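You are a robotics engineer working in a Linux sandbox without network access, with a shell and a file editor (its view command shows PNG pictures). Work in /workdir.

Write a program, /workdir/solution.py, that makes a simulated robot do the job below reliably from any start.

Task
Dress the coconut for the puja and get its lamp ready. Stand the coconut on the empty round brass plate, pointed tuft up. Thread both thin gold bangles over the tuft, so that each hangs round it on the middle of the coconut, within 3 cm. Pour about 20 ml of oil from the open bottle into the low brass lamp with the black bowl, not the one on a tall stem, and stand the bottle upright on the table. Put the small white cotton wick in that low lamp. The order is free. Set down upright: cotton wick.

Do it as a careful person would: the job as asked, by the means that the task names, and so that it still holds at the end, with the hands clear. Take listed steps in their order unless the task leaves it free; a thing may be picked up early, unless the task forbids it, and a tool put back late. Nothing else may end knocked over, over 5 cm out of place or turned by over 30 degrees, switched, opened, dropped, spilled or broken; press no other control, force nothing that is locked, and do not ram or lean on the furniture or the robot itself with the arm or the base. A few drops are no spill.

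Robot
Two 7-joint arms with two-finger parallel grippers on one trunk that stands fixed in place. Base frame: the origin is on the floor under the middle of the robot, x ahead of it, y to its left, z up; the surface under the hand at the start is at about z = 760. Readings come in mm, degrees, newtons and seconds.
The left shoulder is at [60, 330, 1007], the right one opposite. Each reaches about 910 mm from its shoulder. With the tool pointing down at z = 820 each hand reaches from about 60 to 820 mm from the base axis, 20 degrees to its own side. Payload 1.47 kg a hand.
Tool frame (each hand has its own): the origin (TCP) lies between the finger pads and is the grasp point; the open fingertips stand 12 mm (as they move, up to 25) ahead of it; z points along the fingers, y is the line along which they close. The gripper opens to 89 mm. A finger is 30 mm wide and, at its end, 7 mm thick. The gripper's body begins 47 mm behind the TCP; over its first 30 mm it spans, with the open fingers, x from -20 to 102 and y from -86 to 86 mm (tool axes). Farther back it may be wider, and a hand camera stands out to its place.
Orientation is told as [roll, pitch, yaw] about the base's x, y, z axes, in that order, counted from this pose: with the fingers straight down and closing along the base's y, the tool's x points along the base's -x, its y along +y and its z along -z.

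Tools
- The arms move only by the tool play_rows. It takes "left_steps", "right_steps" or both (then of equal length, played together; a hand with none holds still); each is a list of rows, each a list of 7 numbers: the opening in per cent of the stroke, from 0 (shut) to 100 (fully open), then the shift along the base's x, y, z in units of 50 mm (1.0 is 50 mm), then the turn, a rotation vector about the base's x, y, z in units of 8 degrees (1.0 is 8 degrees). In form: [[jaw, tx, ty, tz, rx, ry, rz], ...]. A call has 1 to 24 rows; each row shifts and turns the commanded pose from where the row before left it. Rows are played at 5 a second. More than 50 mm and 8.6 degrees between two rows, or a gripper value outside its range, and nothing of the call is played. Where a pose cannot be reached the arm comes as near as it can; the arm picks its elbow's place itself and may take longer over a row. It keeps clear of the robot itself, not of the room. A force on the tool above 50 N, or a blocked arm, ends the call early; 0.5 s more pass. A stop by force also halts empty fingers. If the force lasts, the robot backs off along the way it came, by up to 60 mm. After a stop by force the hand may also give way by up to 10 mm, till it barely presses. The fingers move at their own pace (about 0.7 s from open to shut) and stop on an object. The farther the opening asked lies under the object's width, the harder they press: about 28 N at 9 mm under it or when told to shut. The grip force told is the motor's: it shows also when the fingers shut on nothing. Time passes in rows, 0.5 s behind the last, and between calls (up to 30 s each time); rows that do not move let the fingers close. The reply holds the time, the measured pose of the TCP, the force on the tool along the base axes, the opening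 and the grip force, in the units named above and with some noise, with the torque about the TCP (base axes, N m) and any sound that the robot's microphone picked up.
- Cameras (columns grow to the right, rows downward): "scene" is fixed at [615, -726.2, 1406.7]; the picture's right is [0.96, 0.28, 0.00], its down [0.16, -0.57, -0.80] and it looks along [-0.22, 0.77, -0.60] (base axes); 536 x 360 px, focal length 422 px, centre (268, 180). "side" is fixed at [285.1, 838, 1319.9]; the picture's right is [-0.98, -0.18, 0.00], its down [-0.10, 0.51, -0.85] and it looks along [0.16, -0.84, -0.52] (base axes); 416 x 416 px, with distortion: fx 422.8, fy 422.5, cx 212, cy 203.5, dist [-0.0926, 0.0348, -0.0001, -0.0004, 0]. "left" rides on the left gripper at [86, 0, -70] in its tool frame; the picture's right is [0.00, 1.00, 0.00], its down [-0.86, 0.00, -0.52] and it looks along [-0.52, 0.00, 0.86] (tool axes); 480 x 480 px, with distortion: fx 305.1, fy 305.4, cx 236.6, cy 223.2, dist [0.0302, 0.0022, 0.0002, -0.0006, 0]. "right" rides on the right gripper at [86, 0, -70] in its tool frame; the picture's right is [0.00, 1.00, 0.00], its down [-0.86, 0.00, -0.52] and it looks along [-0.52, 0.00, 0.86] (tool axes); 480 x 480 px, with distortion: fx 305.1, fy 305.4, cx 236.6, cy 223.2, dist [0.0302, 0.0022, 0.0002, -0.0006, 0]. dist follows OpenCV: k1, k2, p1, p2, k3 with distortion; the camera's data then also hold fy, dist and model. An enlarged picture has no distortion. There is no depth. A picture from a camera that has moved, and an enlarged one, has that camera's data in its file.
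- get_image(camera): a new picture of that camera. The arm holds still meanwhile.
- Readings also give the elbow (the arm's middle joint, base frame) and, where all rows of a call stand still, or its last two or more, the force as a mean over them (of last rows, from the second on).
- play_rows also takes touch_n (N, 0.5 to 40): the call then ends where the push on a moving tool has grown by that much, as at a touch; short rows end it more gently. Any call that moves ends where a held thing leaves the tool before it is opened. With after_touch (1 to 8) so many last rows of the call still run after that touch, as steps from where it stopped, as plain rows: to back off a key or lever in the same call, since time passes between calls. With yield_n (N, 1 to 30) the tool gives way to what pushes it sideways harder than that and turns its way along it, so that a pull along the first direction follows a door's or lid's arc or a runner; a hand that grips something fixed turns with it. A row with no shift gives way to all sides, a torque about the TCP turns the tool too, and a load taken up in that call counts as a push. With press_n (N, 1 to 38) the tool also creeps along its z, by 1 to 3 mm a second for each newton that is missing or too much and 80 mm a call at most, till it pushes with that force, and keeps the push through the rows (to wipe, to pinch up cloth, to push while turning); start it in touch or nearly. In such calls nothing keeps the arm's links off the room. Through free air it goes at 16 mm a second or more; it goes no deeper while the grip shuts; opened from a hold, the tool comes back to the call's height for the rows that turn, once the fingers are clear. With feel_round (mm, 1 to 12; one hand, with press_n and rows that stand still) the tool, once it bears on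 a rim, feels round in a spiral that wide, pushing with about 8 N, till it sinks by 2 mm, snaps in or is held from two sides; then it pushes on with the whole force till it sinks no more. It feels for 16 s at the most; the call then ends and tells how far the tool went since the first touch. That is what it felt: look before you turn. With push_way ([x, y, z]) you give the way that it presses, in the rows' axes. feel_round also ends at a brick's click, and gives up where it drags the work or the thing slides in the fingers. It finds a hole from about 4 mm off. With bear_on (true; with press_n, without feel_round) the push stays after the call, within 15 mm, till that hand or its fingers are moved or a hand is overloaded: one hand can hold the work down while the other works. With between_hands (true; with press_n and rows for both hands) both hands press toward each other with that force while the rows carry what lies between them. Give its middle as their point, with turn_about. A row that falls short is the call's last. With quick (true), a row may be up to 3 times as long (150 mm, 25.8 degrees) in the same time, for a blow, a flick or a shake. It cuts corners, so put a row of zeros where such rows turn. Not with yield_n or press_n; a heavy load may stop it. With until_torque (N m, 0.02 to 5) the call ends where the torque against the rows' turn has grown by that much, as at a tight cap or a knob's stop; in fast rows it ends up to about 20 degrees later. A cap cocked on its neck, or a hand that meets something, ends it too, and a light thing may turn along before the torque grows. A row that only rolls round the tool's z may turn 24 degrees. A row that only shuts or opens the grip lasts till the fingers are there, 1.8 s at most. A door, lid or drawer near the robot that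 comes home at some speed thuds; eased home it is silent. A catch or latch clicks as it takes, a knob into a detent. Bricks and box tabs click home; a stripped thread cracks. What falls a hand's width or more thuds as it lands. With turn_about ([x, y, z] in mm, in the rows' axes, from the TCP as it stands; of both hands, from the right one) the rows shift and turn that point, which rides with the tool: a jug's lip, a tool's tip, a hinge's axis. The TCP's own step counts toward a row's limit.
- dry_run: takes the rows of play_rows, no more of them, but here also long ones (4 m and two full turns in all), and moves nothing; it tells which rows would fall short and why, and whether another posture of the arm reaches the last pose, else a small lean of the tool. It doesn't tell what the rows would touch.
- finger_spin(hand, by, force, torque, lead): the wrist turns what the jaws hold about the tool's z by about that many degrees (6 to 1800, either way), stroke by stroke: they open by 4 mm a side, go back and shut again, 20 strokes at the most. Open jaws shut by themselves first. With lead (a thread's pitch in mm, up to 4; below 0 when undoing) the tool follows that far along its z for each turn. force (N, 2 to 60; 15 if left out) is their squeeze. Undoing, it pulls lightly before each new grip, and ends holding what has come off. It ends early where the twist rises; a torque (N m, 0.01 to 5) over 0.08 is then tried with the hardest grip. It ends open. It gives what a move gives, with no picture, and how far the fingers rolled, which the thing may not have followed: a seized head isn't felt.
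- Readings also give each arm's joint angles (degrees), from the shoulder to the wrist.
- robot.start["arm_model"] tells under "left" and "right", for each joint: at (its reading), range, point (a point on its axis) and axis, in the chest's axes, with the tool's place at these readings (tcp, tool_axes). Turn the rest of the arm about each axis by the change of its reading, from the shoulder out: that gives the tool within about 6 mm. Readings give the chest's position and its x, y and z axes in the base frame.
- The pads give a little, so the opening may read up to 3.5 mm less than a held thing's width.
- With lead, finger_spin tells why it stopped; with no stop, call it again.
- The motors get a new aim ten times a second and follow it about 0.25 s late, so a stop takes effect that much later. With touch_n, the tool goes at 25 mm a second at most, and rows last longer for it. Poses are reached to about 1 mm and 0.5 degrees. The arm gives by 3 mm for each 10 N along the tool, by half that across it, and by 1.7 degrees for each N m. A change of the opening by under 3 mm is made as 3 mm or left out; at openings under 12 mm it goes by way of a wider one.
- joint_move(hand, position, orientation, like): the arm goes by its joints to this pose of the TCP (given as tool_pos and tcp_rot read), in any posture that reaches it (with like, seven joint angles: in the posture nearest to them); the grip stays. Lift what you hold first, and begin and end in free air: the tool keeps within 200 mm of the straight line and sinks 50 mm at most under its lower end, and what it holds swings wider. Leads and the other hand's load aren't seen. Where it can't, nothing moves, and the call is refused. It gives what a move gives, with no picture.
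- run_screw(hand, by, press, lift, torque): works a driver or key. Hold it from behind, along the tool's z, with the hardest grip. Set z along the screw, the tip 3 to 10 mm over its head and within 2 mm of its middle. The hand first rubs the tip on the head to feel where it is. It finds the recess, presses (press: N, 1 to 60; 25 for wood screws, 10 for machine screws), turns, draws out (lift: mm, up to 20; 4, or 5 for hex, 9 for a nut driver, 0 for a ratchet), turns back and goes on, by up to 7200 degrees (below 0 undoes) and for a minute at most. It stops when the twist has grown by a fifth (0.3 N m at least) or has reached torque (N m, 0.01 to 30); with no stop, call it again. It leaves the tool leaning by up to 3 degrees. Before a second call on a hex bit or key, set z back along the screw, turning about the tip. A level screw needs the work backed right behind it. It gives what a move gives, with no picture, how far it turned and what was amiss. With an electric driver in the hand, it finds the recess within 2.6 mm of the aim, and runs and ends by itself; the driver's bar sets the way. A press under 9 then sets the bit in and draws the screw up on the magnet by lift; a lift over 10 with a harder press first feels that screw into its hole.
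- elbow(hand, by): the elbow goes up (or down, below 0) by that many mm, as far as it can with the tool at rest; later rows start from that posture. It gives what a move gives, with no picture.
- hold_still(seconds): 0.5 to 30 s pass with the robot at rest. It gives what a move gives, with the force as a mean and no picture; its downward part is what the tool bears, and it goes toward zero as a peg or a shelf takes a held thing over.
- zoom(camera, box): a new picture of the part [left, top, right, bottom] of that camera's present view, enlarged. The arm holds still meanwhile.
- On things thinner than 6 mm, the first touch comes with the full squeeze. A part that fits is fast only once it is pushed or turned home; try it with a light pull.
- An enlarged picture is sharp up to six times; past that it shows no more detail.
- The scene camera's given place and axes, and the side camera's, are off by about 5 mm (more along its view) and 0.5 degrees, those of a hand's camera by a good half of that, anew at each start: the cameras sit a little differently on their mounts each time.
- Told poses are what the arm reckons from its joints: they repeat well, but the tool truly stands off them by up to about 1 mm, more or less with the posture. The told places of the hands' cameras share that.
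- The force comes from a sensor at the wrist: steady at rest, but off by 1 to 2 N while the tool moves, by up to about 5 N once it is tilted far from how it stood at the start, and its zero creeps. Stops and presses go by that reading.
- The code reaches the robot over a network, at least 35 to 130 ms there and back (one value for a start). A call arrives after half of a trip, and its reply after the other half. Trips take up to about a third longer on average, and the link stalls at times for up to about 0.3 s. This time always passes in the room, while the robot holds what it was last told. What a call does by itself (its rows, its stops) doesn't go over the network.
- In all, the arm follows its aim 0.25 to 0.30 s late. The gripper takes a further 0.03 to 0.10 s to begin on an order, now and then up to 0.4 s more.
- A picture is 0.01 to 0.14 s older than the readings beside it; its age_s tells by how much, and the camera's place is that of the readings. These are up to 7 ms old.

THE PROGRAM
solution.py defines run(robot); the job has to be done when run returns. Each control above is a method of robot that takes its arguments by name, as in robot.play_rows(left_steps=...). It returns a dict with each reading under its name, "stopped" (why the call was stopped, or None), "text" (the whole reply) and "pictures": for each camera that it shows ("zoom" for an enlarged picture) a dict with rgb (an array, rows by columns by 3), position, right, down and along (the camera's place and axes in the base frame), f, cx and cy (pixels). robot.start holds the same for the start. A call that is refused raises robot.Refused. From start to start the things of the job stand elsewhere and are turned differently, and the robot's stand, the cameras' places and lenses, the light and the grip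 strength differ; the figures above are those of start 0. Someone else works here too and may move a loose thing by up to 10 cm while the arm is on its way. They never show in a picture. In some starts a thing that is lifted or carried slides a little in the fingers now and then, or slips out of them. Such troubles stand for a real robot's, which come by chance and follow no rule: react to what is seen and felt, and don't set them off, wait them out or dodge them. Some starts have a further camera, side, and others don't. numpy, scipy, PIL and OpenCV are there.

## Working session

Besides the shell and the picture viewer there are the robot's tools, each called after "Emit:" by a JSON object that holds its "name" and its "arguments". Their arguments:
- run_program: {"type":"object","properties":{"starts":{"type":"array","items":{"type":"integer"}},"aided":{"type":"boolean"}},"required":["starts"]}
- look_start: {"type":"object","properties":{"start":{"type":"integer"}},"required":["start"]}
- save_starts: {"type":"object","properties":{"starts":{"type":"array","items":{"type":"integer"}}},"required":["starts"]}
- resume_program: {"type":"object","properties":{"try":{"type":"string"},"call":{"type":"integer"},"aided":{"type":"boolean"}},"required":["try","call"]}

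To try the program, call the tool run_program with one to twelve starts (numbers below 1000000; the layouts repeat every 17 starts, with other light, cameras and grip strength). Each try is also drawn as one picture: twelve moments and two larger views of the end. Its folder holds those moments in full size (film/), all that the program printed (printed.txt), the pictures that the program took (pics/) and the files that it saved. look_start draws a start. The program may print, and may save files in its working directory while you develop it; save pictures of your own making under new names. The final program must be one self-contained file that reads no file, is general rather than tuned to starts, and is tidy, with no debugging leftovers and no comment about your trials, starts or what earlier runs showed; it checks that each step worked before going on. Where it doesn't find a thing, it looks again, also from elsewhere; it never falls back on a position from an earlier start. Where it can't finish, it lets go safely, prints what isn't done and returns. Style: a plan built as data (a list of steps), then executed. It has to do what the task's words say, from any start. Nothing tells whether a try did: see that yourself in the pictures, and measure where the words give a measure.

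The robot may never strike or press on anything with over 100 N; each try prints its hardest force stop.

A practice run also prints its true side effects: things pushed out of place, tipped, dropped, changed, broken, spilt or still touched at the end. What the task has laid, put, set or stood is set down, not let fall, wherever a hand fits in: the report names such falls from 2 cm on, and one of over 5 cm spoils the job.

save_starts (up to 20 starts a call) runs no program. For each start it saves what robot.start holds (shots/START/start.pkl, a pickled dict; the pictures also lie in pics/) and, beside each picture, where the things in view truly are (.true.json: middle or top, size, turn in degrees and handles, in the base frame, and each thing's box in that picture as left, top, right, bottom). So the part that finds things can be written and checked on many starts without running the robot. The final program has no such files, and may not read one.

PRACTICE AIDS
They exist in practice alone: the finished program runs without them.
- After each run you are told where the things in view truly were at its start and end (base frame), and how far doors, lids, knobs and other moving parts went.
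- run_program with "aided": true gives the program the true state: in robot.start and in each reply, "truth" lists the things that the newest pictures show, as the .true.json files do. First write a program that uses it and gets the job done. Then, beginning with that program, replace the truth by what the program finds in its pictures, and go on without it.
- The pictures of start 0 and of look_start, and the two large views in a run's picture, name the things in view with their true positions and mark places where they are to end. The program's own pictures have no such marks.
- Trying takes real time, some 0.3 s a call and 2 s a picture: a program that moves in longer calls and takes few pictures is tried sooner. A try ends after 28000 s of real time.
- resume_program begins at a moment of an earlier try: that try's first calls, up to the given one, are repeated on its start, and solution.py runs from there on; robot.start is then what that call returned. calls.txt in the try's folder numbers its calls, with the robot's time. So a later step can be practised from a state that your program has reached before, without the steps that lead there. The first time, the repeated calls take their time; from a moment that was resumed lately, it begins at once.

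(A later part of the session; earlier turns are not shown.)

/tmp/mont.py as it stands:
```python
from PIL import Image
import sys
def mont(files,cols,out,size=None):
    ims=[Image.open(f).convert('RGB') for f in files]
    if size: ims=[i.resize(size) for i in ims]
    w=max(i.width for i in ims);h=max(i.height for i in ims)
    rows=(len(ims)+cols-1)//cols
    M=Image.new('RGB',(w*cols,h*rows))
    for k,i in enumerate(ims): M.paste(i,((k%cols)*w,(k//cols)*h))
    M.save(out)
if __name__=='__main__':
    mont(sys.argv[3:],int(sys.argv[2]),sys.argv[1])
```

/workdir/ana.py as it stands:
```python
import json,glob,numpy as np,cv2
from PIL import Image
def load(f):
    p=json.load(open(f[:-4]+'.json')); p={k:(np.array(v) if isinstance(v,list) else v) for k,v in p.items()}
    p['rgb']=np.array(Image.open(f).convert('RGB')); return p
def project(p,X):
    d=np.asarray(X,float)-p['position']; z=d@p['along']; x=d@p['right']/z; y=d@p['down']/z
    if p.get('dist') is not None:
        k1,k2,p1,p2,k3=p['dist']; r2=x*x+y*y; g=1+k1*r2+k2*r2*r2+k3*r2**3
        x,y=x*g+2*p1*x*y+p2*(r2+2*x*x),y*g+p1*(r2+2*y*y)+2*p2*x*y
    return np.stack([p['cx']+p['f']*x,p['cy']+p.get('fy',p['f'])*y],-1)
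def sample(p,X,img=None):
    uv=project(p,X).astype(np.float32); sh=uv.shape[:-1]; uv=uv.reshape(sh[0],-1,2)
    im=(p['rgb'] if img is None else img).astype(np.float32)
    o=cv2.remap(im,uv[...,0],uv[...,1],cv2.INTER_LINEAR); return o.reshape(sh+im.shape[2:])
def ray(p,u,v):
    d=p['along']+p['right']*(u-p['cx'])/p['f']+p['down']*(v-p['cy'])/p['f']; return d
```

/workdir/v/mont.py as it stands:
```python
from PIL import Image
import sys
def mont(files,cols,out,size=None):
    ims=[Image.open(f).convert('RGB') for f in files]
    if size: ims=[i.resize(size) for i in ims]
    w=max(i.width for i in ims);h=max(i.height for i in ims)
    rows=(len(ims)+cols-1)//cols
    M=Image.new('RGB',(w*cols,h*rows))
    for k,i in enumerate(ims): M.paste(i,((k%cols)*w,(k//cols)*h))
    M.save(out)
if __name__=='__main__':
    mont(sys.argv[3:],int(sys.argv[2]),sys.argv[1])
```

View /workdir/v/a.png

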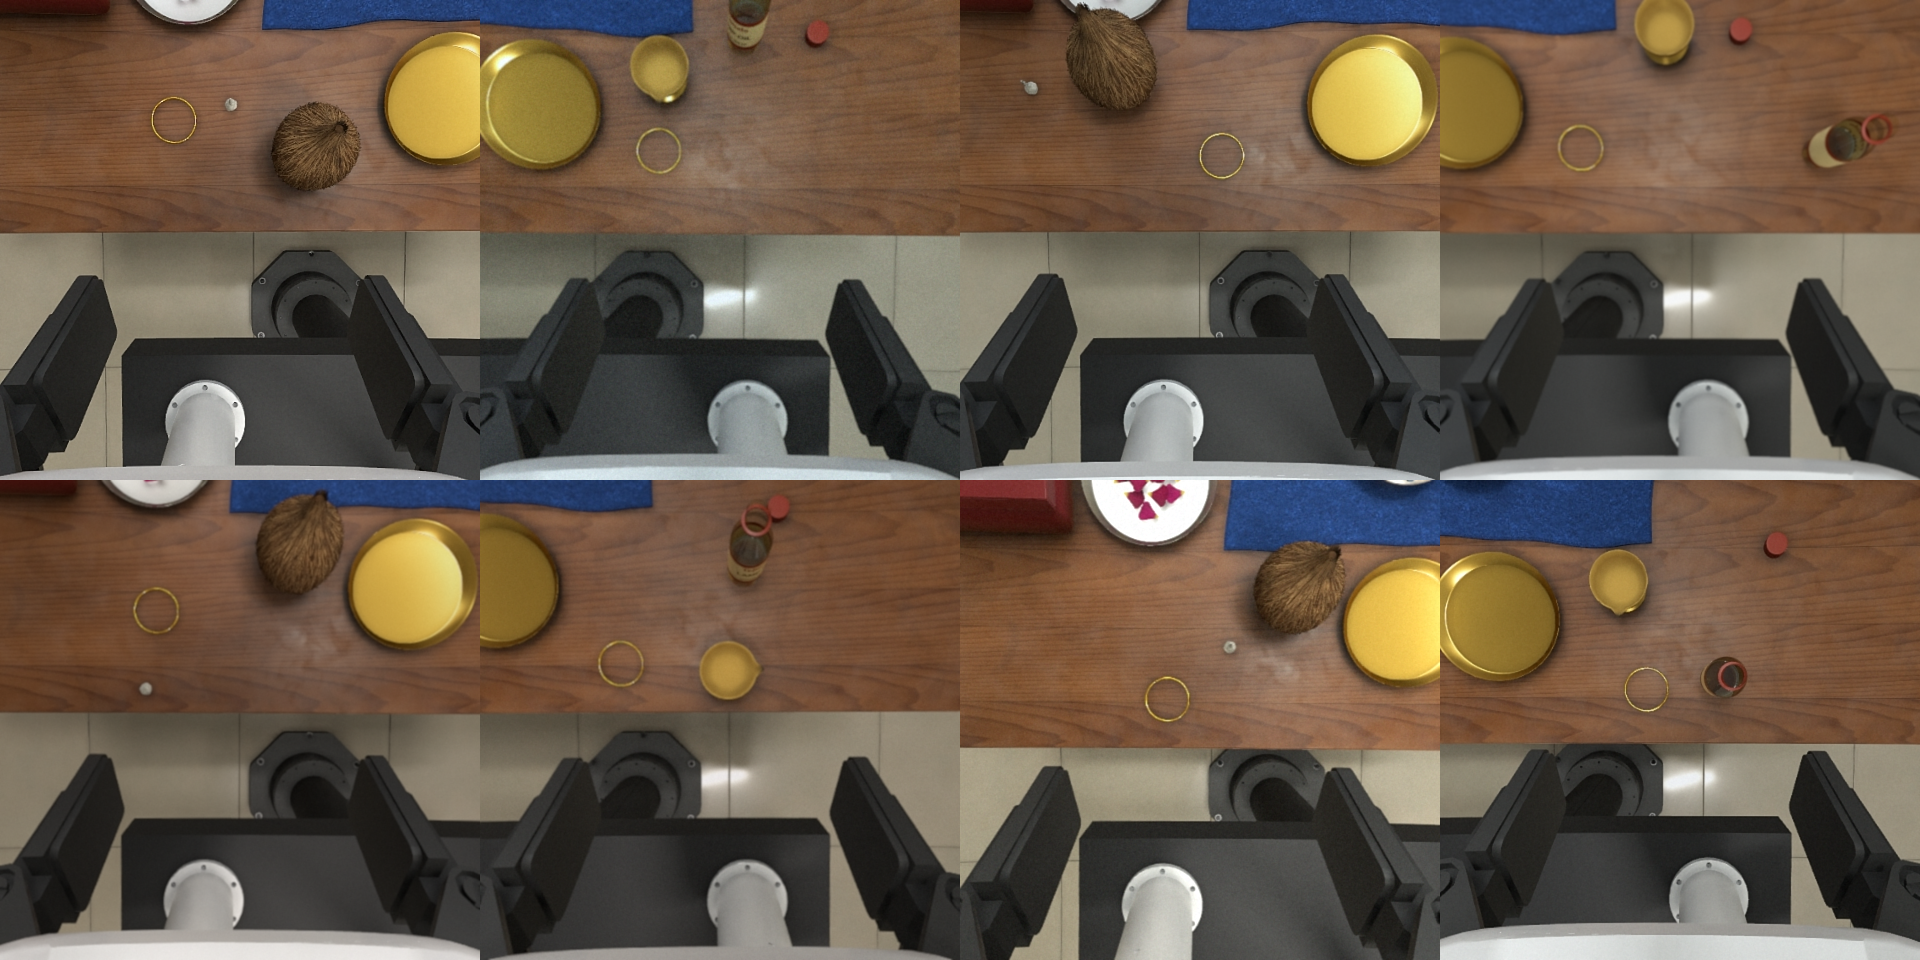

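```bash
cd /workdir; python3 v/mont.py v/a.png 6 $(for s in 0 1 5; do ls runs/011_start$s/pics/*_zoom.png | sed -n 5,10p; done); python3 -c "
from PIL import Image
i=Image.open('v/a.png'); i.resize((1980,990),Image.LANCZOS).save('v/a.png')"; python3 v/mont.py v/b.png 4 runs/011_start0/pics/{045_left,046_zoom,049_zoom,053_zoom}.png
```

```text
(no output)
```

View /workdir/v/a.png

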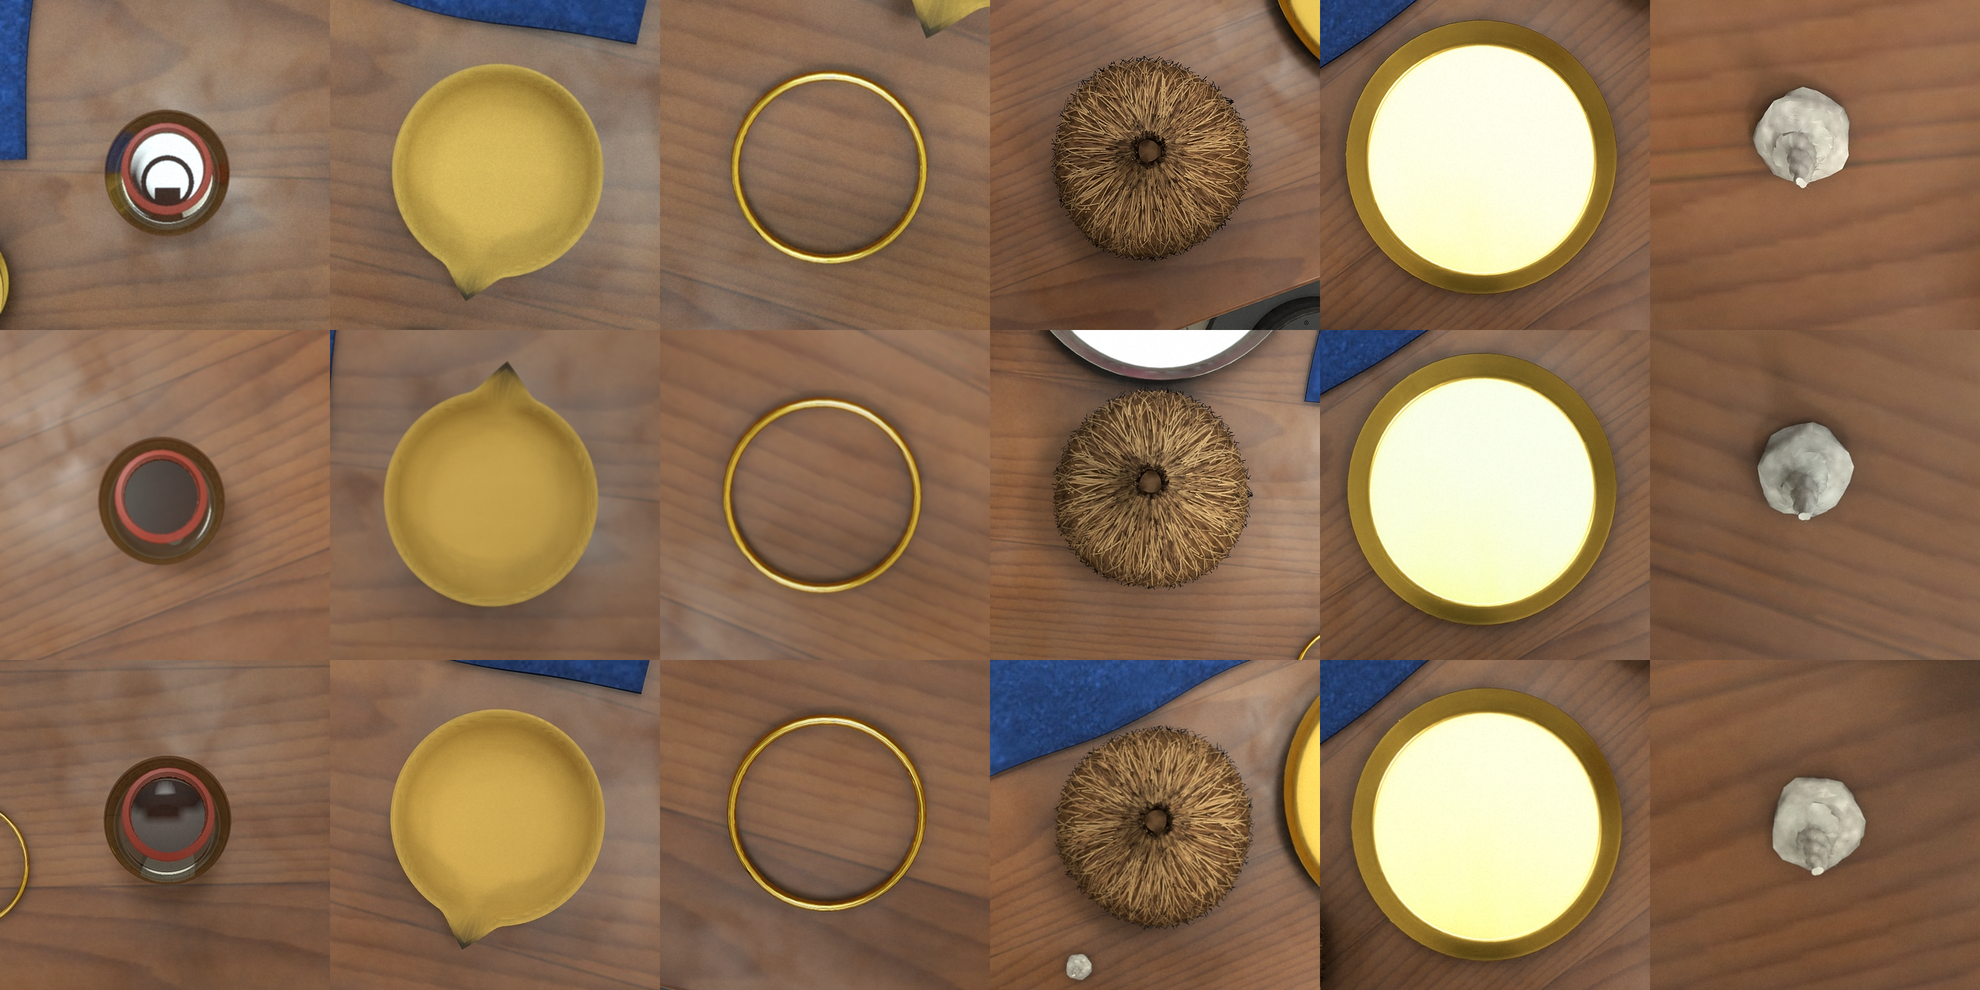

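View /workdir/v/b.png

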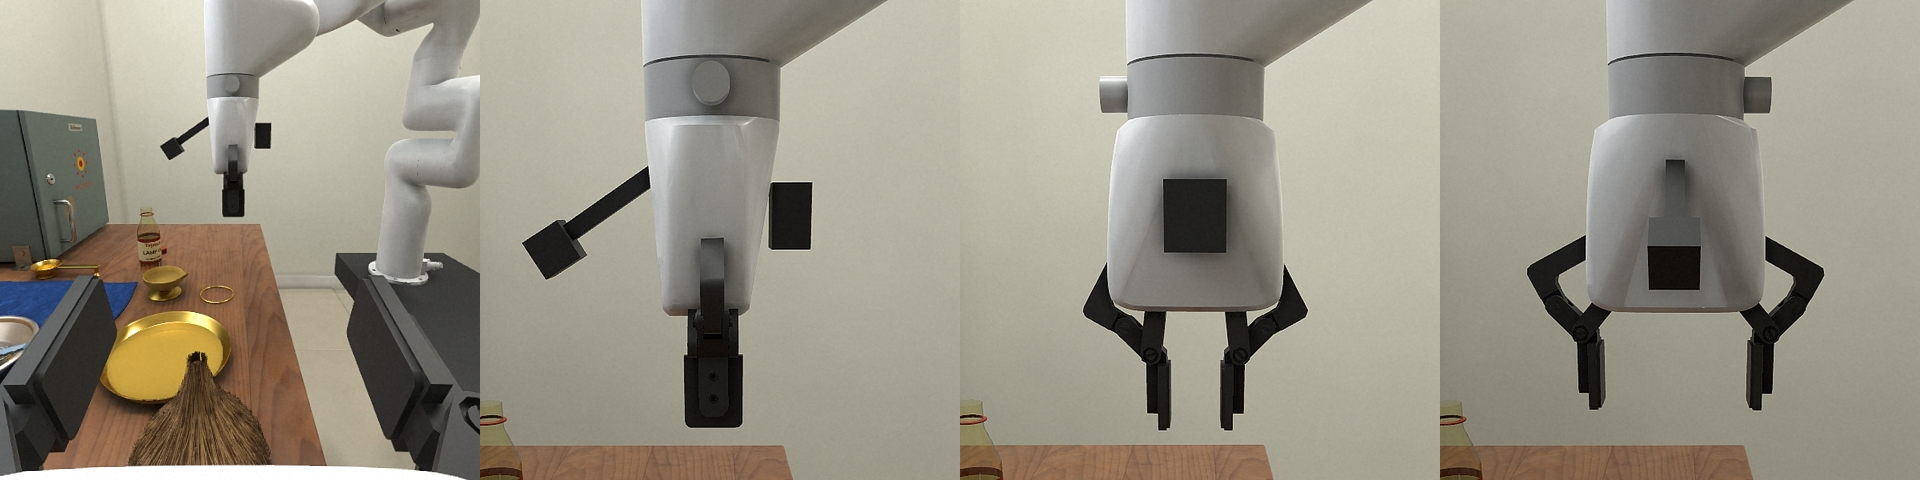

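```bash
cd /workdir; cat > /tmp/geo.py <<'E'
from ana import *
def bp(f,u,v,y):
    p=load('runs/011_start0/pics/'+f); d=ray(p,u,v); t=(y-p['position'][1])/d[1]; X=p['position']+t*d; return np.round([X[0]-450,X[2]-960],0)
for n,u,v,y in [('tip l',686,427,-130+51),('tip r',742,427,-130+51),('pad top',686,355,-79),('body bot l',663,312,-130+45),('body bot r',751,312,-85),('body top l',645,118,-90),('body top r',780,118,-90),('box',770,183,-112),('box',812,249,-112),('cam',522,244,-116),('cam',548,280,-116),('cam',580,256,-116),('cam',556,221,-116),('stalk',650,175,-125),('wrist l',644,60,-130),('wrist r',781,60,-130)]:
    print(n,bp('046_zoom.png',u-480,v,y))
for n,u,v,y in [('tip',1160,430,-115),('tip in',1170,430,-115),('finger out',1147,413,-120),('finger out',1143,355,-120),('link',1084,312,-123),('body',1108,300,-130),('body',1284,300,-130),('box',1163,180,-75),('box',1227,253,-75),('knob',1100,78,-130),('knob',1100,113,-130),('wrist',1128,60,-130),('wrist',1264,60,-130)]:
    print(n,bp('049_zoom.png',u-960,v,y))
for n,u,v,y in [('tip',1591,409,-115),('tip in',1602,409,-115),('finger out',1578,392,-120),('finger out',1574,335,-120),('link',1527,272,-123),('link',1824,272,-123),('cam',1648,218,-35),('cam',1700,290,-45)]:
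    print(n,bp('053_zoom.png',u-1440,v,y))
E
PYTHONPATH=. python3 /tmp/geo.py; python3 - <<'E'
import pickle
s=pickle.load(open('/workdir/shots/0/start.pkl','rb')); print(s['arm_model']); print([k for k in s])
E
```

```text
{'left': {'at': [98.99, -32.66, -58.15, 97.49, -27.73, 99.85, -139.7], 'range': [[-175.0, 175.0], [-116.0, 118.0], [-175.0, 175.0], [-3.0, 181.0], [-175.0, 175.0], [-95.0, 178.0], [-175.0, 175.0]], 'point': [[60.0, 330.0, 0.0], [60.0, 330.0, 0.0], [84.7, 486.2, 246.7], [125.1, 456.2, 261.6], [396.9, 273.5, 388.3], [396.9, 273.5, 388.3], [455.0, 224.3, 291.4]], 'axis': [[0.0, 0.0, -1.0], [0.9877, -0.1563, 0.0], [-0.0843, -0.5331, -0.8419], [0.633, 0.6238, -0.4584], [-0.752, 0.6362, -0.1726], [0.6459, 0.7634, -0.0001], [-0.0011, 0.0011, 1.0]], 'slides': [False, False, False, False, False, False, False], 'tcp': [455.2, 224.1, 141.6], 'tool_axes': [[-1.0, -0.0011, -0.0011], [-0.0011, 1.0, -0.0011], [0.0011, -0.0011, -1.0]]}, 'right': {'at': [91.88, -30.03, -53.83, 115.66, -24.17, 83.88, -135.1], 'range': [[-175.0, 175.0], [-116.0, 118.0], [-175.0, 175.0], [-3.0, 181.0], [-175.0, 175.0], [-95.0, 178.0], [-175.0, 175.0]], 'point': [[60.0, -330.0, 0.0], [60.0, -330.0, 0.0], [64.8, -476.6, 253.7], [106.3, -448.4, 269.2], [375.4, -225.2, 302.4], [375.4, -225.2, 302.4], [429.4, -172.0, 205.2]], 'axis': [[0.0, 0.0, 1.0], [-0.9995, -0.0328, 0.0], [0.0164, -0.5002, 0.8657], [-0.6129, 0.6791, 0.404], [0.705, 0.7009, -0.1086], [-0.7053, 0.7089, -0.0033], [0.0009, -0.0037, -1.0]], 'slides': [False, False, False, False, False, False, False], 'tcp': [429.5, -172.6, 55.4], 'tool_axes': [[-1.0, 0.0008, -0.0009], [0.0008, 1.0, -0.0037], [0.0009, -0.0037, -1.0]]}}
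['stopped', 'text', 't', 'left_tool_pos', 'left_tcp_rot', 'left_wrist_force', 'left_wrist_torque', 'left_width', 'left_grasp_force', 'left_joint angles', 'left_elbow', 'right_tool_pos', 'right_tcp_rot', 'right_wrist_force', 'right_wrist_torque', 'right_width', 'right_grasp_force', 'right_joint angles', 'right_elbow', 'chest position', 'chest axes', 'pictures', 'arm_model']Traceback (most recent call last):
  File "/tmp/geo.py", line 1, in <module>
    from ana import *
  File "/workdir/ana.py", line 1, in <module>
    import json,glob,numpy as np,cv2
ModuleNotFoundError: No module named 'cv2'
```

```bash
cd /workdir; python3 - <<'E'
import json,glob
for s in range(17):
    T={}
    for f in glob.glob(f'shots/{s}/pics/*.true.json'):
        for t in json.load(open(f))['things']:
            c=t.get('centre',t.get('top')); T[(t['name'],round(c[0]/5),round(c[1]/5))]=t
    if s==0:
        for k,t in T.items(): print({a:b for a,b in t.items() if a!='box'})
    o=[]
    for n in ['coconut','brass flower plate','cotton wick','gold bangle','kubera lamp','lamp oil bottle']:
        for k,t in sorted(T.items(),key=lambda kv:-kv[0][2]):
            if k[0]==n: c=t.get('centre',t.get('top')); o.append(f"{n.split()[-1][:4]}({c[0]:.0f},{c[1]:.0f})")
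    print(s,' '.join(o))
E
```

```text
{'name': 'coconut', 'centre': [473.0, 178.0, 838.0], 'size': [108.0, 105.0, 156.0], 'yaw': 100.0, 'tilt': 0, 'foot_top_z': [760.0, 916.0]}
{'name': 'brass flower plate', 'centre': [545.0, -20.0, 769.0], 'size': [180.0, 177.0, 18.0], 'yaw': -90.0, 'tilt': 0, 'foot_top_z': [760.0, 778.0]}
{'name': 'gold bangle', 'centre': [525.0, 370.0, 762.0], 'size': [70.0, 70.0, 6.0], 'yaw': 53.0, 'tilt': 0, 'foot_top_z': [759.0, 765.0]}
{'name': 'gold bangle', 'centre': [485.0, -191.0, 762.0], 'size': [70.0, 70.0, 6.0], 'yaw': 9.0, 'tilt': 0, 'foot_top_z': [759.0, 765.0]}
{'name': 'lamp oil bottle', 'centre': [647.0, -316.0, 834.0], 'size': [50.0, 50.0, 148.0], 'yaw': -137.0, 'tilt': 0, 'foot_top_z': [760.0, 908.0]}
{'name': 'low brass lamp', 'centre': [584.0, -200.0, 781.0], 'size': [78.0, 88.0, 43.0], 'yaw': -90.0, 'tilt': 0, 'foot_top_z': [760.0, 803.0]}
{'name': 'puja table', 'top': [770.0, 0.0, 760.0], 'size': [1360.0, 780.0], 'yaw': -90.0}
{'name': 'cotton wick', 'centre': [547.0, 286.0, 774.0], 'size': [16.0, 16.0, 28.0], 'yaw': 120.0, 'tilt': 0, 'foot_top_z': [760.0, 788.0]}
{'name': 'kubera lamp', 'top': [590.0, -200.0, 782.0], 'size': [44.0, 44.0], 'yaw': -90.0}
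{'name': 'oil bottle cap', 'centre': [650.0, -420.0, 767.0], 'size': [31.0, 31.0, 14.0], 'yaw': -90.0, 'tilt': 0, 'foot_top_z': [760.0, 774.0]}
0 coco(473,178) plat(545,-20) wick(547,286) bang(525,370) bang(485,-191) lamp(590,-200) bott(647,-316)
1 coco(580,383) plat(545,30) wick(569,515) bang(473,240) bang(487,-137) lamp(641,-263) bott(481,-489)
2 coco(580,200) plat(545,30) wick(397,415) bang(512,398) bang(433,-141) lamp(421,-298) bott(569,-323)
3 coco(560,274) plat(485,7) wick(545,381) bang(433,361) bang(408,-211) lamp(446,-347) bott(470,-475)
4 coco(529,201) plat(545,30) wick(630,363) bang(475,333) bang(418,-161) lamp(554,-294) bott(426,-397)
5 coco(530,150) plat(495,-20) wick(463,230) bang(385,322) bang(393,-233) lamp(540,-200) bott(409,-338)
6 coco(580,200) plat(545,30) wick(538,370) bang(440,211) bang(421,-221) lamp(535,-171) bott(431,-437)
7 coco(578,129) plat(545,-70) wick(499,258) bang(428,198) bang(559,-330) lamp(429,-345) bott(441,-512)
8 coco(530,200) plat(495,30) wick(520,377) bang(375,254) bang(382,-275) lamp(388,-155) bott(576,-306)
9 coco(512,159) plat(595,-20) wick(653,458) bang(466,330) bang(438,-100) lamp(596,-405) bott(469,-322)
10 coco(571,185) plat(545,-20) wick(499,328) bang(435,140) bang(473,-179) lamp(558,-347) bott(541,-448)
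11 coco(581,327) plat(595,30) wick(646,421) bang(447,241) bang(456,-187) lamp(563,-147) bott(622,-279)
12 coco(492,145) plat(495,-20) wick(339,419) bang(363,244) bang(370,-262) lamp(535,-177) bott(439,-348)
13 coco(580,150) plat(545,-20) wick(505,306) bang(395,114) bang(440,-212) lamp(557,-196) bott(510,-372)
14 coco(528,364) plat(487,-9) wick(390,291) bang(346,172) bang(404,-273) lamp(529,-245) bott(509,-377)
15 coco(523,276) plat(495,30) wick(373,446) bang(383,308) bang(554,-186) lamp(395,-237) bott(675,-369)
16 coco(580,150) plat(545,-20) wick(371,398) bang(436,227) bang(497,-194) lamp(640,-319) bott(461,-283)
```

```bash
cd /workdir; echo $PYTHONPATH; PYTHONPATH=$PYTHONPATH:. python3 /tmp/geo.py
```

```text
tip l [ 19. -11.]
tip r [-12. -11.]
pad top [18. 30.]
body bot l [31. 52.]
body bot r [-17.  52.]
body top l [ 38. 151.]
body top r [-31. 151.]
box [-28. 120.]
box [-52.  84.]
cam [112.  87.]
cam [99. 67.]
cam [80. 80.]
cam [92. 99.]
stalk [ 39. 124.]
wrist l [ 42. 185.]
wrist r [-34. 185.]
tip [ 25. -23.]
tip in [ 19. -23.]
finger out [ 33. -13.]
finger out [34. 22.]
link [69. 47.]
body [55. 53.]
body [-50.  53.]
box [ 19. 119.]
box [-14.  83.]
knob [ 55. 175.]
knob [ 56. 157.]
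wrist [ 40. 184.]
wrist [-35. 184.]
tip [54. -9.]
tip in [47. -9.]
finger out [62. -0.]
finger out [63. 34.]
link [89. 70.]
link [-83.  70.]
cam [ 15. 101.]
cam [-10.  67.]
```

```bash
cd /workdir; ls runs; grep -n -i "short" runs/00[45]_start0/printed.txt | head -5 | cut -c1-400; head -30 runs/005_start0/printed.txt | cut -c1-220; ls runs/005_start0
```

```text
002_start10
003_start0
004_start0
005_start0
006_start0
006_start3
007_start3
007_start5
007_start8
008_start1
008_start3
009_start1
009_start3
010_start1
010_start3
011_start0
011_start1
011_start12
011_start2
011_start5
011_start6
011_start8
011_start9
runs/005_start0/printed.txt:16:   SHORT ['right hand out of reach, approached as far as the arm can: row 1 (row 1: joint 5, 6 at its end (1 is at the shoulder); short by 4.0 mm and 3.0 degrees)']
 t 6.4 [499.7, -331.4, 1048.6] [-0.1, 31.0, -178.9] F [0.2, 0.1, 0.3] T [-0.02, 0.04, -0.01] w 88.8 g 0.1
 t 8.1 [532.1, -318.4, 873.1] [0.6, 65.0, -177.8] F [-0.3, 0.0, -0.1] T [0.01, -0.04, 0.0] w 88.8 g 0.1
[-31.2, 27.7, 34.4, 160.7, 5.4, -69.7, -16.6]
 t 11.8 [642.2, -316.3, 831.8] [0.0, 65.1, -178.7] F [0.3, 0.1, 0.1] T [0.0, 0.03, 0.0] w 88.8 g 0.1
grip t 16.1 [641.8, -316.2, 831.9] [0.0, 65.1, -178.7] F [-0.2, 0.1, 0.0] T [-0.03, -0.02, -0.02] w 48.5 g 27.6
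[ 0.02  0.05 -1.01]
lift t 19.7 [642.5, -316.3, 846.5] [0.0, 65.1, -178.7] F [0.0, -0.3, -1.1] T [0.02, -0.02, 0.05] w 48.5 g 27.7
th 84 [ 0.21  0.14 -1.15] t 46.7 [505.6, -201.9, 838.3] [0.0, -18.9, -178.5] F [0.5, -0.1, -1.5] T [0.01, 0.07, -0.01] w 48.5 g 27.6
th 86 [ 0.05  0.22 -1.17] t 52.2 [504.2, -202.4, 840.7] [0.0, -21.0, -178.5] F [-0.1, 0.2, -1.2] T [-0.04, -0.02, 0.01] w 48.5 g 27.7
th 87 [ 0.15  0.21 -1.2 ] t 57.7 [505.5, -202.4, 840.6] [-0.2, -22.1, -178.9] F [0.2, 0.3, -0.9] T [-0.04, 0.02, 0.01] w 48.5 g 27.5
th 88 [ 0.27  0.13 -1.24] t 63.3 [505.8, -202.0, 842.4] [0.0, -23.0, -178.5] F [0.3, 0.2, -1.3] T [-0.03, 0.05, 0.0] w 48.5 g 27.2
th 89 [ 0.17  0.1  -1.22] t 68.8 [505.2, -202.1, 843.3] [0.3, -23.8, -178.6] F [0.2, 0.4, -1.1] T [-0.06, 0.04, 0.02] w 48.5 g 27.9
th 90 [ 0.2   0.24 -1.08] t 74.4 [506.8, -201.8, 844.0] [-0.2, -25.1, -178.9] F [0.3, 0.1, -1.1] T [-0.03, 0.06, 0.01] w 48.0 g 27.1
th 91 [ 0.14  0.36 -1.13] t 80.0 [505.9, -202.0, 844.4] [-0.1, -25.5, -178.5] F [0.2, 0.4, -1.0] T [-0.06, 0.05, 0.03] w 48.0 g 26.0
th 92 [ 0.12  0.38 -1.09] t 85.6 [505.9, -202.0, 844.4] [-0.1, -25.5, -178.5] F [-0.3, 0.5, -1.0] T [-0.07, -0.02, 0.02] w 48.0 g 27.2
   SHORT ['right hand out of reach, approached as far as the arm can: row 1 (row 1: joint 5, 6 at its end (1 is at the shoulder); short by 4.0 mm and 3.0 degrees)']
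th 93 [ 0.14  0.33 -1.02] t 91.2 [505.9, -202.0, 844.4] [-0.1, -25.5, -178.5] F [-0.2, 0.5, -1.1] T [-0.07, 0.0, 0.03] w 48.0 g 26.3
th 94 [ 0.2   0.26 -0.97] t 96.9 [504.4, -202.4, 847.1] [0.0, -25.6, -178.5] F [0.4, 0.4, -1.0] T [-0.05, 0.07, 0.01] w 48.0 g 26.2
th 60 [ 0.09  0.07 -0.67] t 101.8 [508.1, -201.2, 825.8] [-0.4, 4.6, -178.6] F [0.0, -0.1, -0.7] T [0.01, -0.02, 0.01] w 48.0 g 26.9
th 40 [ 0.21  0.09 -0.73] t 106.2 [507.4, -201.8, 833.3] [0.1, 25.0, -178.6] F [0.3, 0.2, -0.7] T [-0.02, 0.02, -0.01] w 48.0 g 26.0
th 20 [ 0.19  0.04 -0.59] t 110.9 [506.5, -202.0, 842.6] [0.0, 45.1, -178.7] F [0.3, 0.2, -0.7] T [-0.02, 0.02, -0.02] w 48.0 g 26.9
[ 0.32  0.11 -0.64]
   stopped: stopped in row 7 (right hand): the force on the tool changed by as much as was asked; the commanded pose now lies on the row's line, as far along as the tool got
down t 120.4 [642.8, -315.4, 831.0] [-0.4, 65.1, -179.2] F [0.4, 0.0, 0.2] T [0.01, 0.03, 0.02] w 48.0 g 26.9
[0.17 0.27 0.01]
 t 127.6 [500.0, -329.8, 1050.7] [0.0, 31.1, -178.3] F [0.2, 0.4, 0.3] T [-0.06, 0.05, -0.04] w 88.8 g 0.0
calls.txt
film
film.png
pics
printed.txt
solution.py
```

```bash
cd /workdir; python3 v/mont.py v/a.png 4 $(for s in 1 9; do ls runs/011_start$s/pics/*_left.png | sed -n 5p; done) $(for s in 4 11; do ls shots/$s/pics/*_left.png; done) $(for s in 1 9 4 11; do ls shots/$s/pics/*_scene.png; done)
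```

```text
(no output)
```

View /workdir/v/a.png

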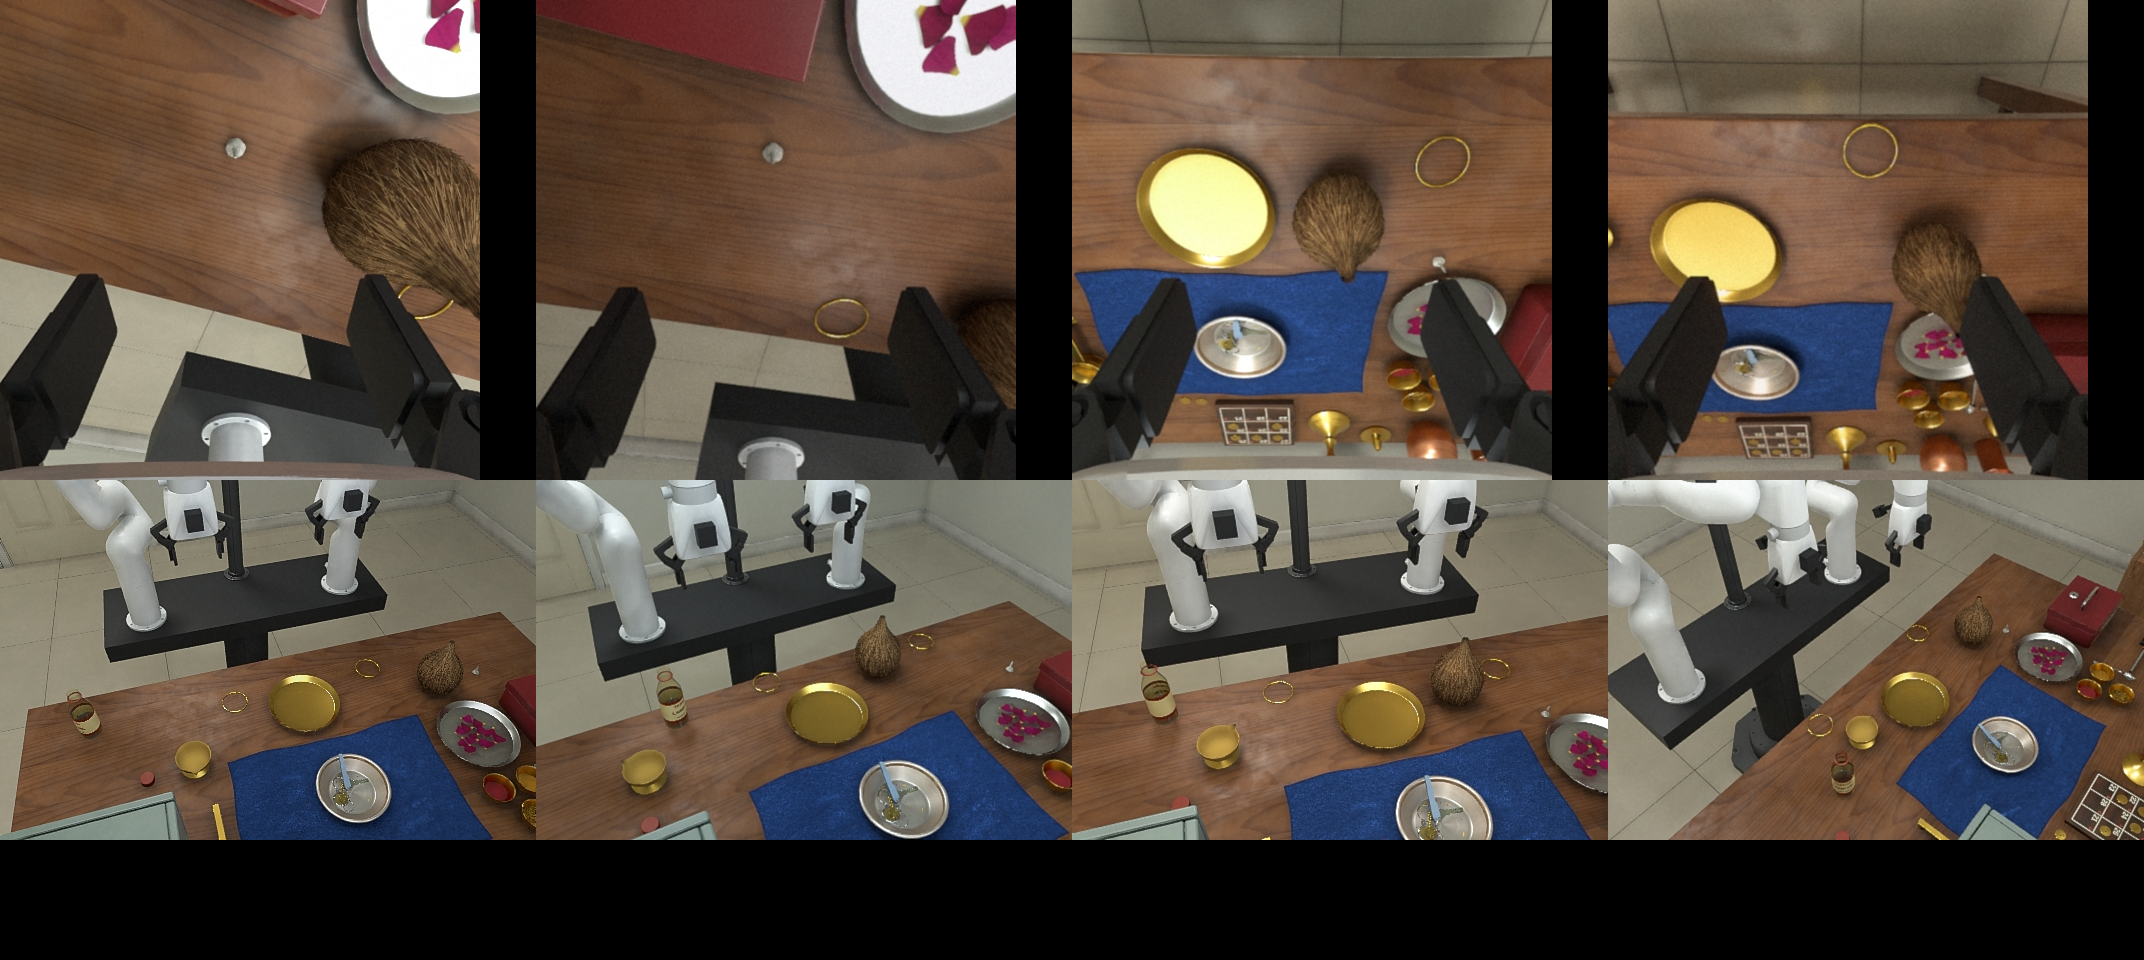

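```bash
cd /workdir; ls runs/005_start0/pics/*.png | xargs -n1 basename | tr '\n' ' '; grep -n "zoom\|get_image" runs/005_start0/calls.txt | head -3; sed -n 1,200p runs/005_start0/solution.py | head -70
```

```text
000_left.png 000_right.png 000_scene.png 000_side.png 005_right.png 010_right.png 014_right.png 017_right.png 025_zoom.png 026_zoom.png 027_zoom.png 037_zoom.png 040_right.png 041_zoom.png 043_zoom.png 046_right.png 047_zoom.png 049_zoom.png 052_right.png 053_zoom.png 055_zoom.png 058_right.png 059_zoom.png 061_zoom.png 064_right.png 065_zoom.png 067_zoom.png 070_right.png 071_zoom.png 073_zoom.png 076_right.png 077_zoom.png 079_zoom.png 082_right.png 083_zoom.png 085_zoom.png 088_right.png 089_zoom.png 091_zoom.png 094_right.png 095_zoom.png 115_right.png 116_zoom.png 117_zoom.png 4:4 8.2 s get_image
8:8 11.9 s get_image
11:11 16.2 s get_image
import sys; sys.path.insert(0,'/workdir')
from lib import *
def run(robot):
    b=Bot(robot); h='right'
    B=b.thing('lamp oil bottle'); L=b.thing('kubera lamp')
    psi=az(h,B); T=65; zg=832
    G=np.array([B[0],B[1],zg])-hd(psi)*5
    mv(b,h,[500,-330,1050],psi,31); b.show(h)
    mv(b,h,G-hd(psi)*110+UP*40,psi,T); b.show(h); b.pic(h); print(b.st[h+'_joint angles'])
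    mv(b,h,G-hd(psi)*130+UP*0,psi,T+10); 
    mv(b,h,G-hd(psi)*60+UP*10,psi,T)
    mv(b,h,G,v=20); b.show(h); b.pic(h)
    w0=b.weigh(h,2)
    b.grip(h,0); b.show(h,'grip'); b.pic(h)
    mv(b,h,G+UP*15,v=10); print(b.weigh(h,2)-w0); b.show(h,'lift'); b.pic(h)
    s=908-zg
    def tcp(th,lip):
        c,n=math.cos(math.radians(th)),math.sin(math.radians(th))
        ax=n*hd(psi)+c*UP; nn=c*hd(psi)-n*UP
        return lip-s*ax-(13+5)*nn
    def lip(th): return np.array([L[0],L[1],np.interp(th,[0,40,60,75,90],[935,880,848,832,826])])-hd(psi)*np.interp(th,[0,40,60],[60,20,8])
    mv(b,h,G+UP*60,v=20); mv(b,h,tcp(0,lip(0))+UP*35,v=25)
    mv(b,'left',[520,40,1020],-90,66)
    mv(b,h,[500,-200,1000]); mv(b,'left',[500,30,960],-90,100); 
    b.zoom('left',b.pos(h),90); b.zoom('left',b.pos(h)+UP*45,45);b.zoom('left',b.pos(h)-UP*40,45)
    mv(b,'left',[600,-20,1000],-90,60)
    mv(b,h,tcp(0,lip(0))+UP*35,v=25)
    for th in (20,40,60,74,84,86,87,88,89,90,91,92,93,94):
        mv(b,h,tcp(th,lip(th)),psi,T-th,v=15,w=3)
        if th>=84:
            b.zoom('left',L+UP*25,55)
            f=b.weigh(h,4); b.show(h,'th %d %s'%(th,f)); b.pic(h); b.zoom('left',L+UP*25,55)
    for th in (60,40,20):
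        mv(b,h,tcp(th,lip(th)),psi,T-th,v=15,w=4); f=b.weigh(h,2); b.show(h,'th %d %s'%(th,f))
    mv(b,h,tcp(0,lip(0))+UP*35,psi,T,v=25)
    mv(b,h,G+UP*60,v=20);mv(b,h,G+UP*15,v=20); print(b.weigh(h,2)-w0)
    mv(b,h,G-UP*5,v=3,touch_n=2); b.show(h,'down'); b.grip(h,100); print(b.weigh(h,2)-w0)
    mv(b,h,G-hd(psi)*80+UP*30,v=20)
    mv(b,h,[500,-330,1050],psi,31); b.show(h); b.pic(h); b.zoom(h,B,90); b.zoom(h,L,55)
```

```bash
cd /workdir/runs/005_start0/pics; python3 /workdir/v/mont.py /workdir/v/a.png 4 047_zoom.png 061_zoom.png 065_zoom.png 067_zoom.png 071_zoom.png 095_zoom.png 117_zoom.png 070_right.png
```

```text
(no output)
```

View /workdir/v/a.png

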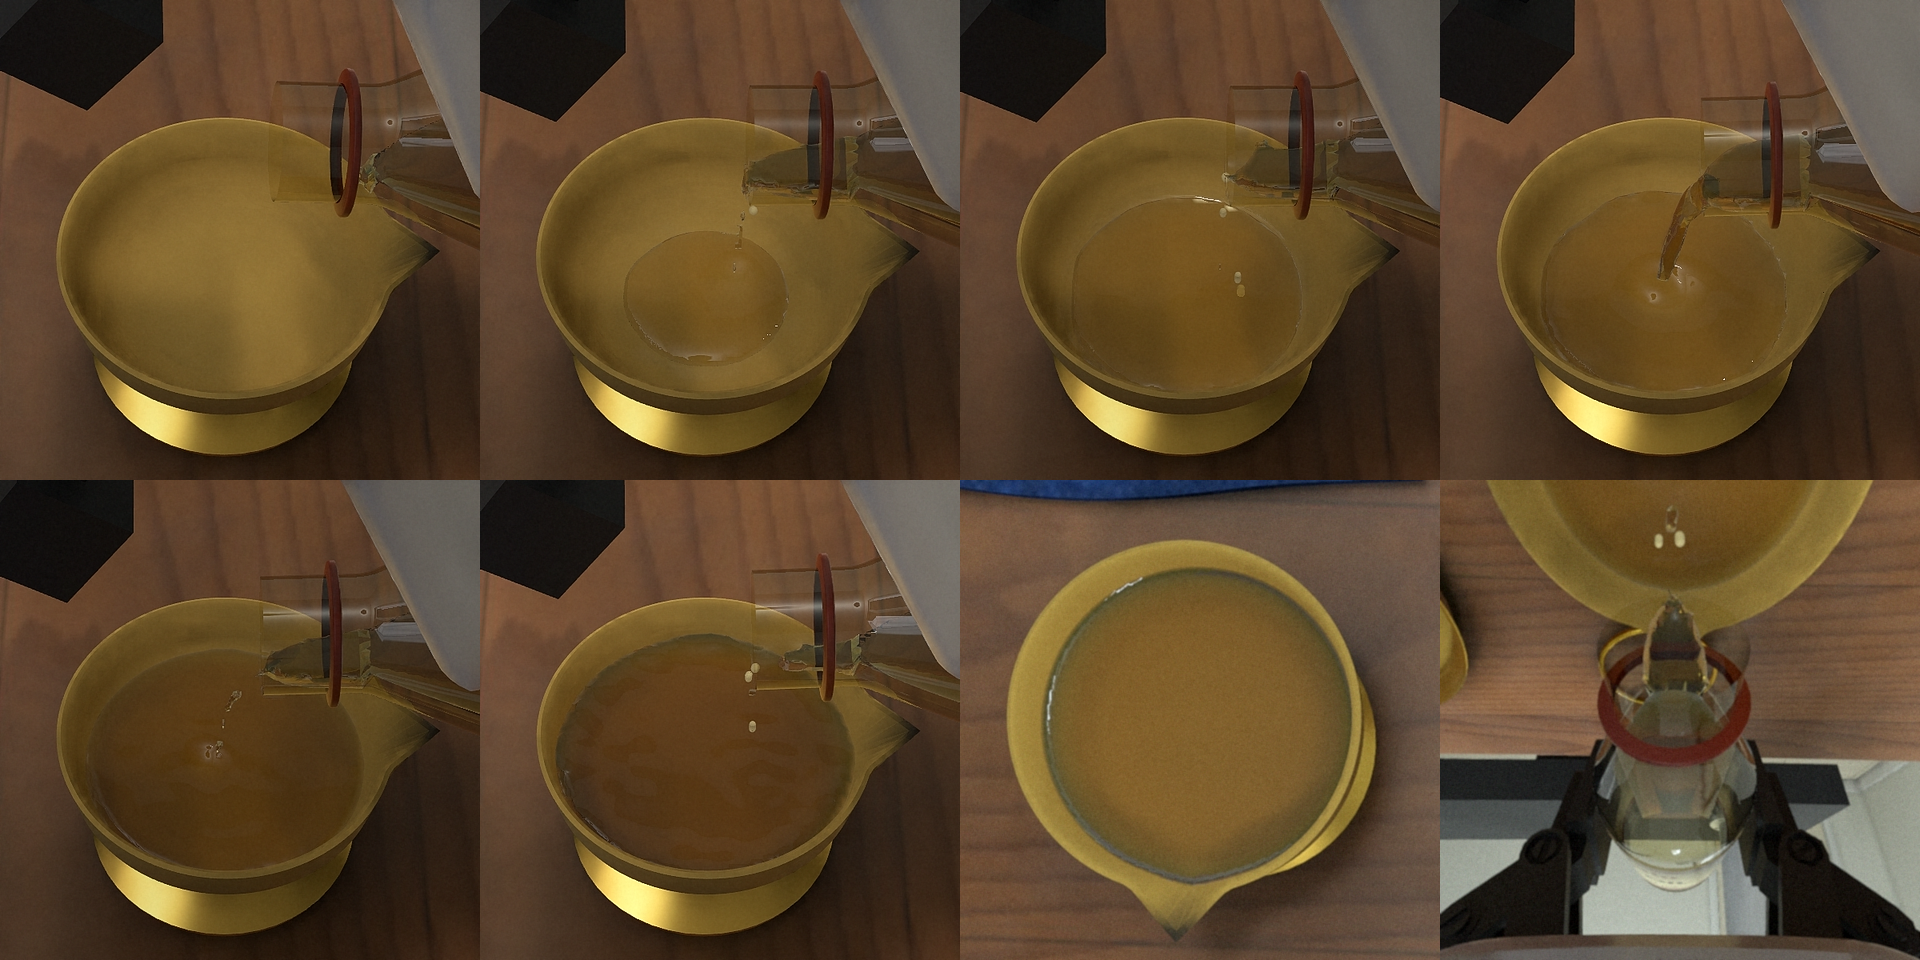

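```bash
cd /workdir; cat > /tmp/wl.py <<'E'
from ana import *
from scipy.optimize import minimize
D='runs/005_start0/pics/'
ref=load(D+'047_zoom.png')
def feat(p):
    L=np.log(cv2.GaussianBlur(p['rgb'].astype(np.float32),(0,0),1.0)+4); return L
def yel(L): return L[...,1]-.5*L[...,0]-.5*L[...,2]
def ring(c,r,z,a): return np.stack([c[0]+r*np.cos(a),c[1]+r*np.sin(a),np.full(len(a),z)],-1)
# rim: far half silhouette
Y=yel(feat(ref))
a=np.radians(np.arange(-100,20,2.))
def cost(x):
    i=sample(ref,ring(x,x[2]-.4,803,a)[None],Y); o=sample(ref,ring(x,x[2]+.4,803,a)[None],Y); return -(i-o).mean()
best=min(([cost([590+dx,-200+dy,39]),dx,dy] for dx in np.arange(-8,8,.25) for dy in np.arange(-8,8,.25)))
r=minimize(cost,[590+best[1],-200+best[2],39],method='Nelder-Mead',options=dict(initial_simplex=np.array([590+best[1],-200+best[2],39])+np.vstack([np.zeros(3),.3*np.eye(3)]))); print(r.x,r.fun)
c=r.x[:2]
tiles=[]
for n in ['061','065','067','071','073','077','083','095']:
    p=load(D+n+'_zoom.png'); d=feat(p)-feat(ref); g=d[...,0]-d[...,1]; lum=d.mean(-1)
    a=np.radians(np.r_[np.arange(-110,50,2.),np.arange(130,175,2.)])
    S=[]
    for z in np.arange(781,803,.25):
        for rr in np.arange(15,38,.25):
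            i=sample(p,ring(c,rr-.5,z,a)[None],g); o=sample(p,ring(c,rr+.5,z,a)[None],g); S.append(((i-o).mean(),z,rr))
    s,z,rr=max(S); print(n,round(s,3),z,rr)
    im=np.clip(128+np.dstack([g*600,g*600,g*600]),0,255).astype(np.uint8).copy()
    for u,v in project(p,ring(c,rr,z,np.radians(np.arange(0,360,8.)))): cv2.circle(im,(int(round(u)),int(round(v))),1,(255,0,0),-1)
    for u,v in project(p,ring(c,r.x[2],803,np.radians(np.arange(0,360,8.)))): cv2.circle(im,(int(round(u)),int(round(v))),1,(0,255,0),-1)
    tiles.append(im)
Image.fromarray(np.vstack([np.hstack(tiles[:4]),np.hstack(tiles[4:])])).save('v/a.png')
E
python3 /tmp/wl.py
```

```text
[ 593.08729228 -199.92690547   39.0317123 ] -0.14420390129089355
061 0.029 782.0 19.5
065 0.029 783.0 28.0
067 0.037 785.0 29.5
071 0.042 789.5 32.25
073 0.033 791.25 31.0
077 0.036 791.0 33.25
083 0.041 792.0 31.75
095 0.046 793.75 32.25
```

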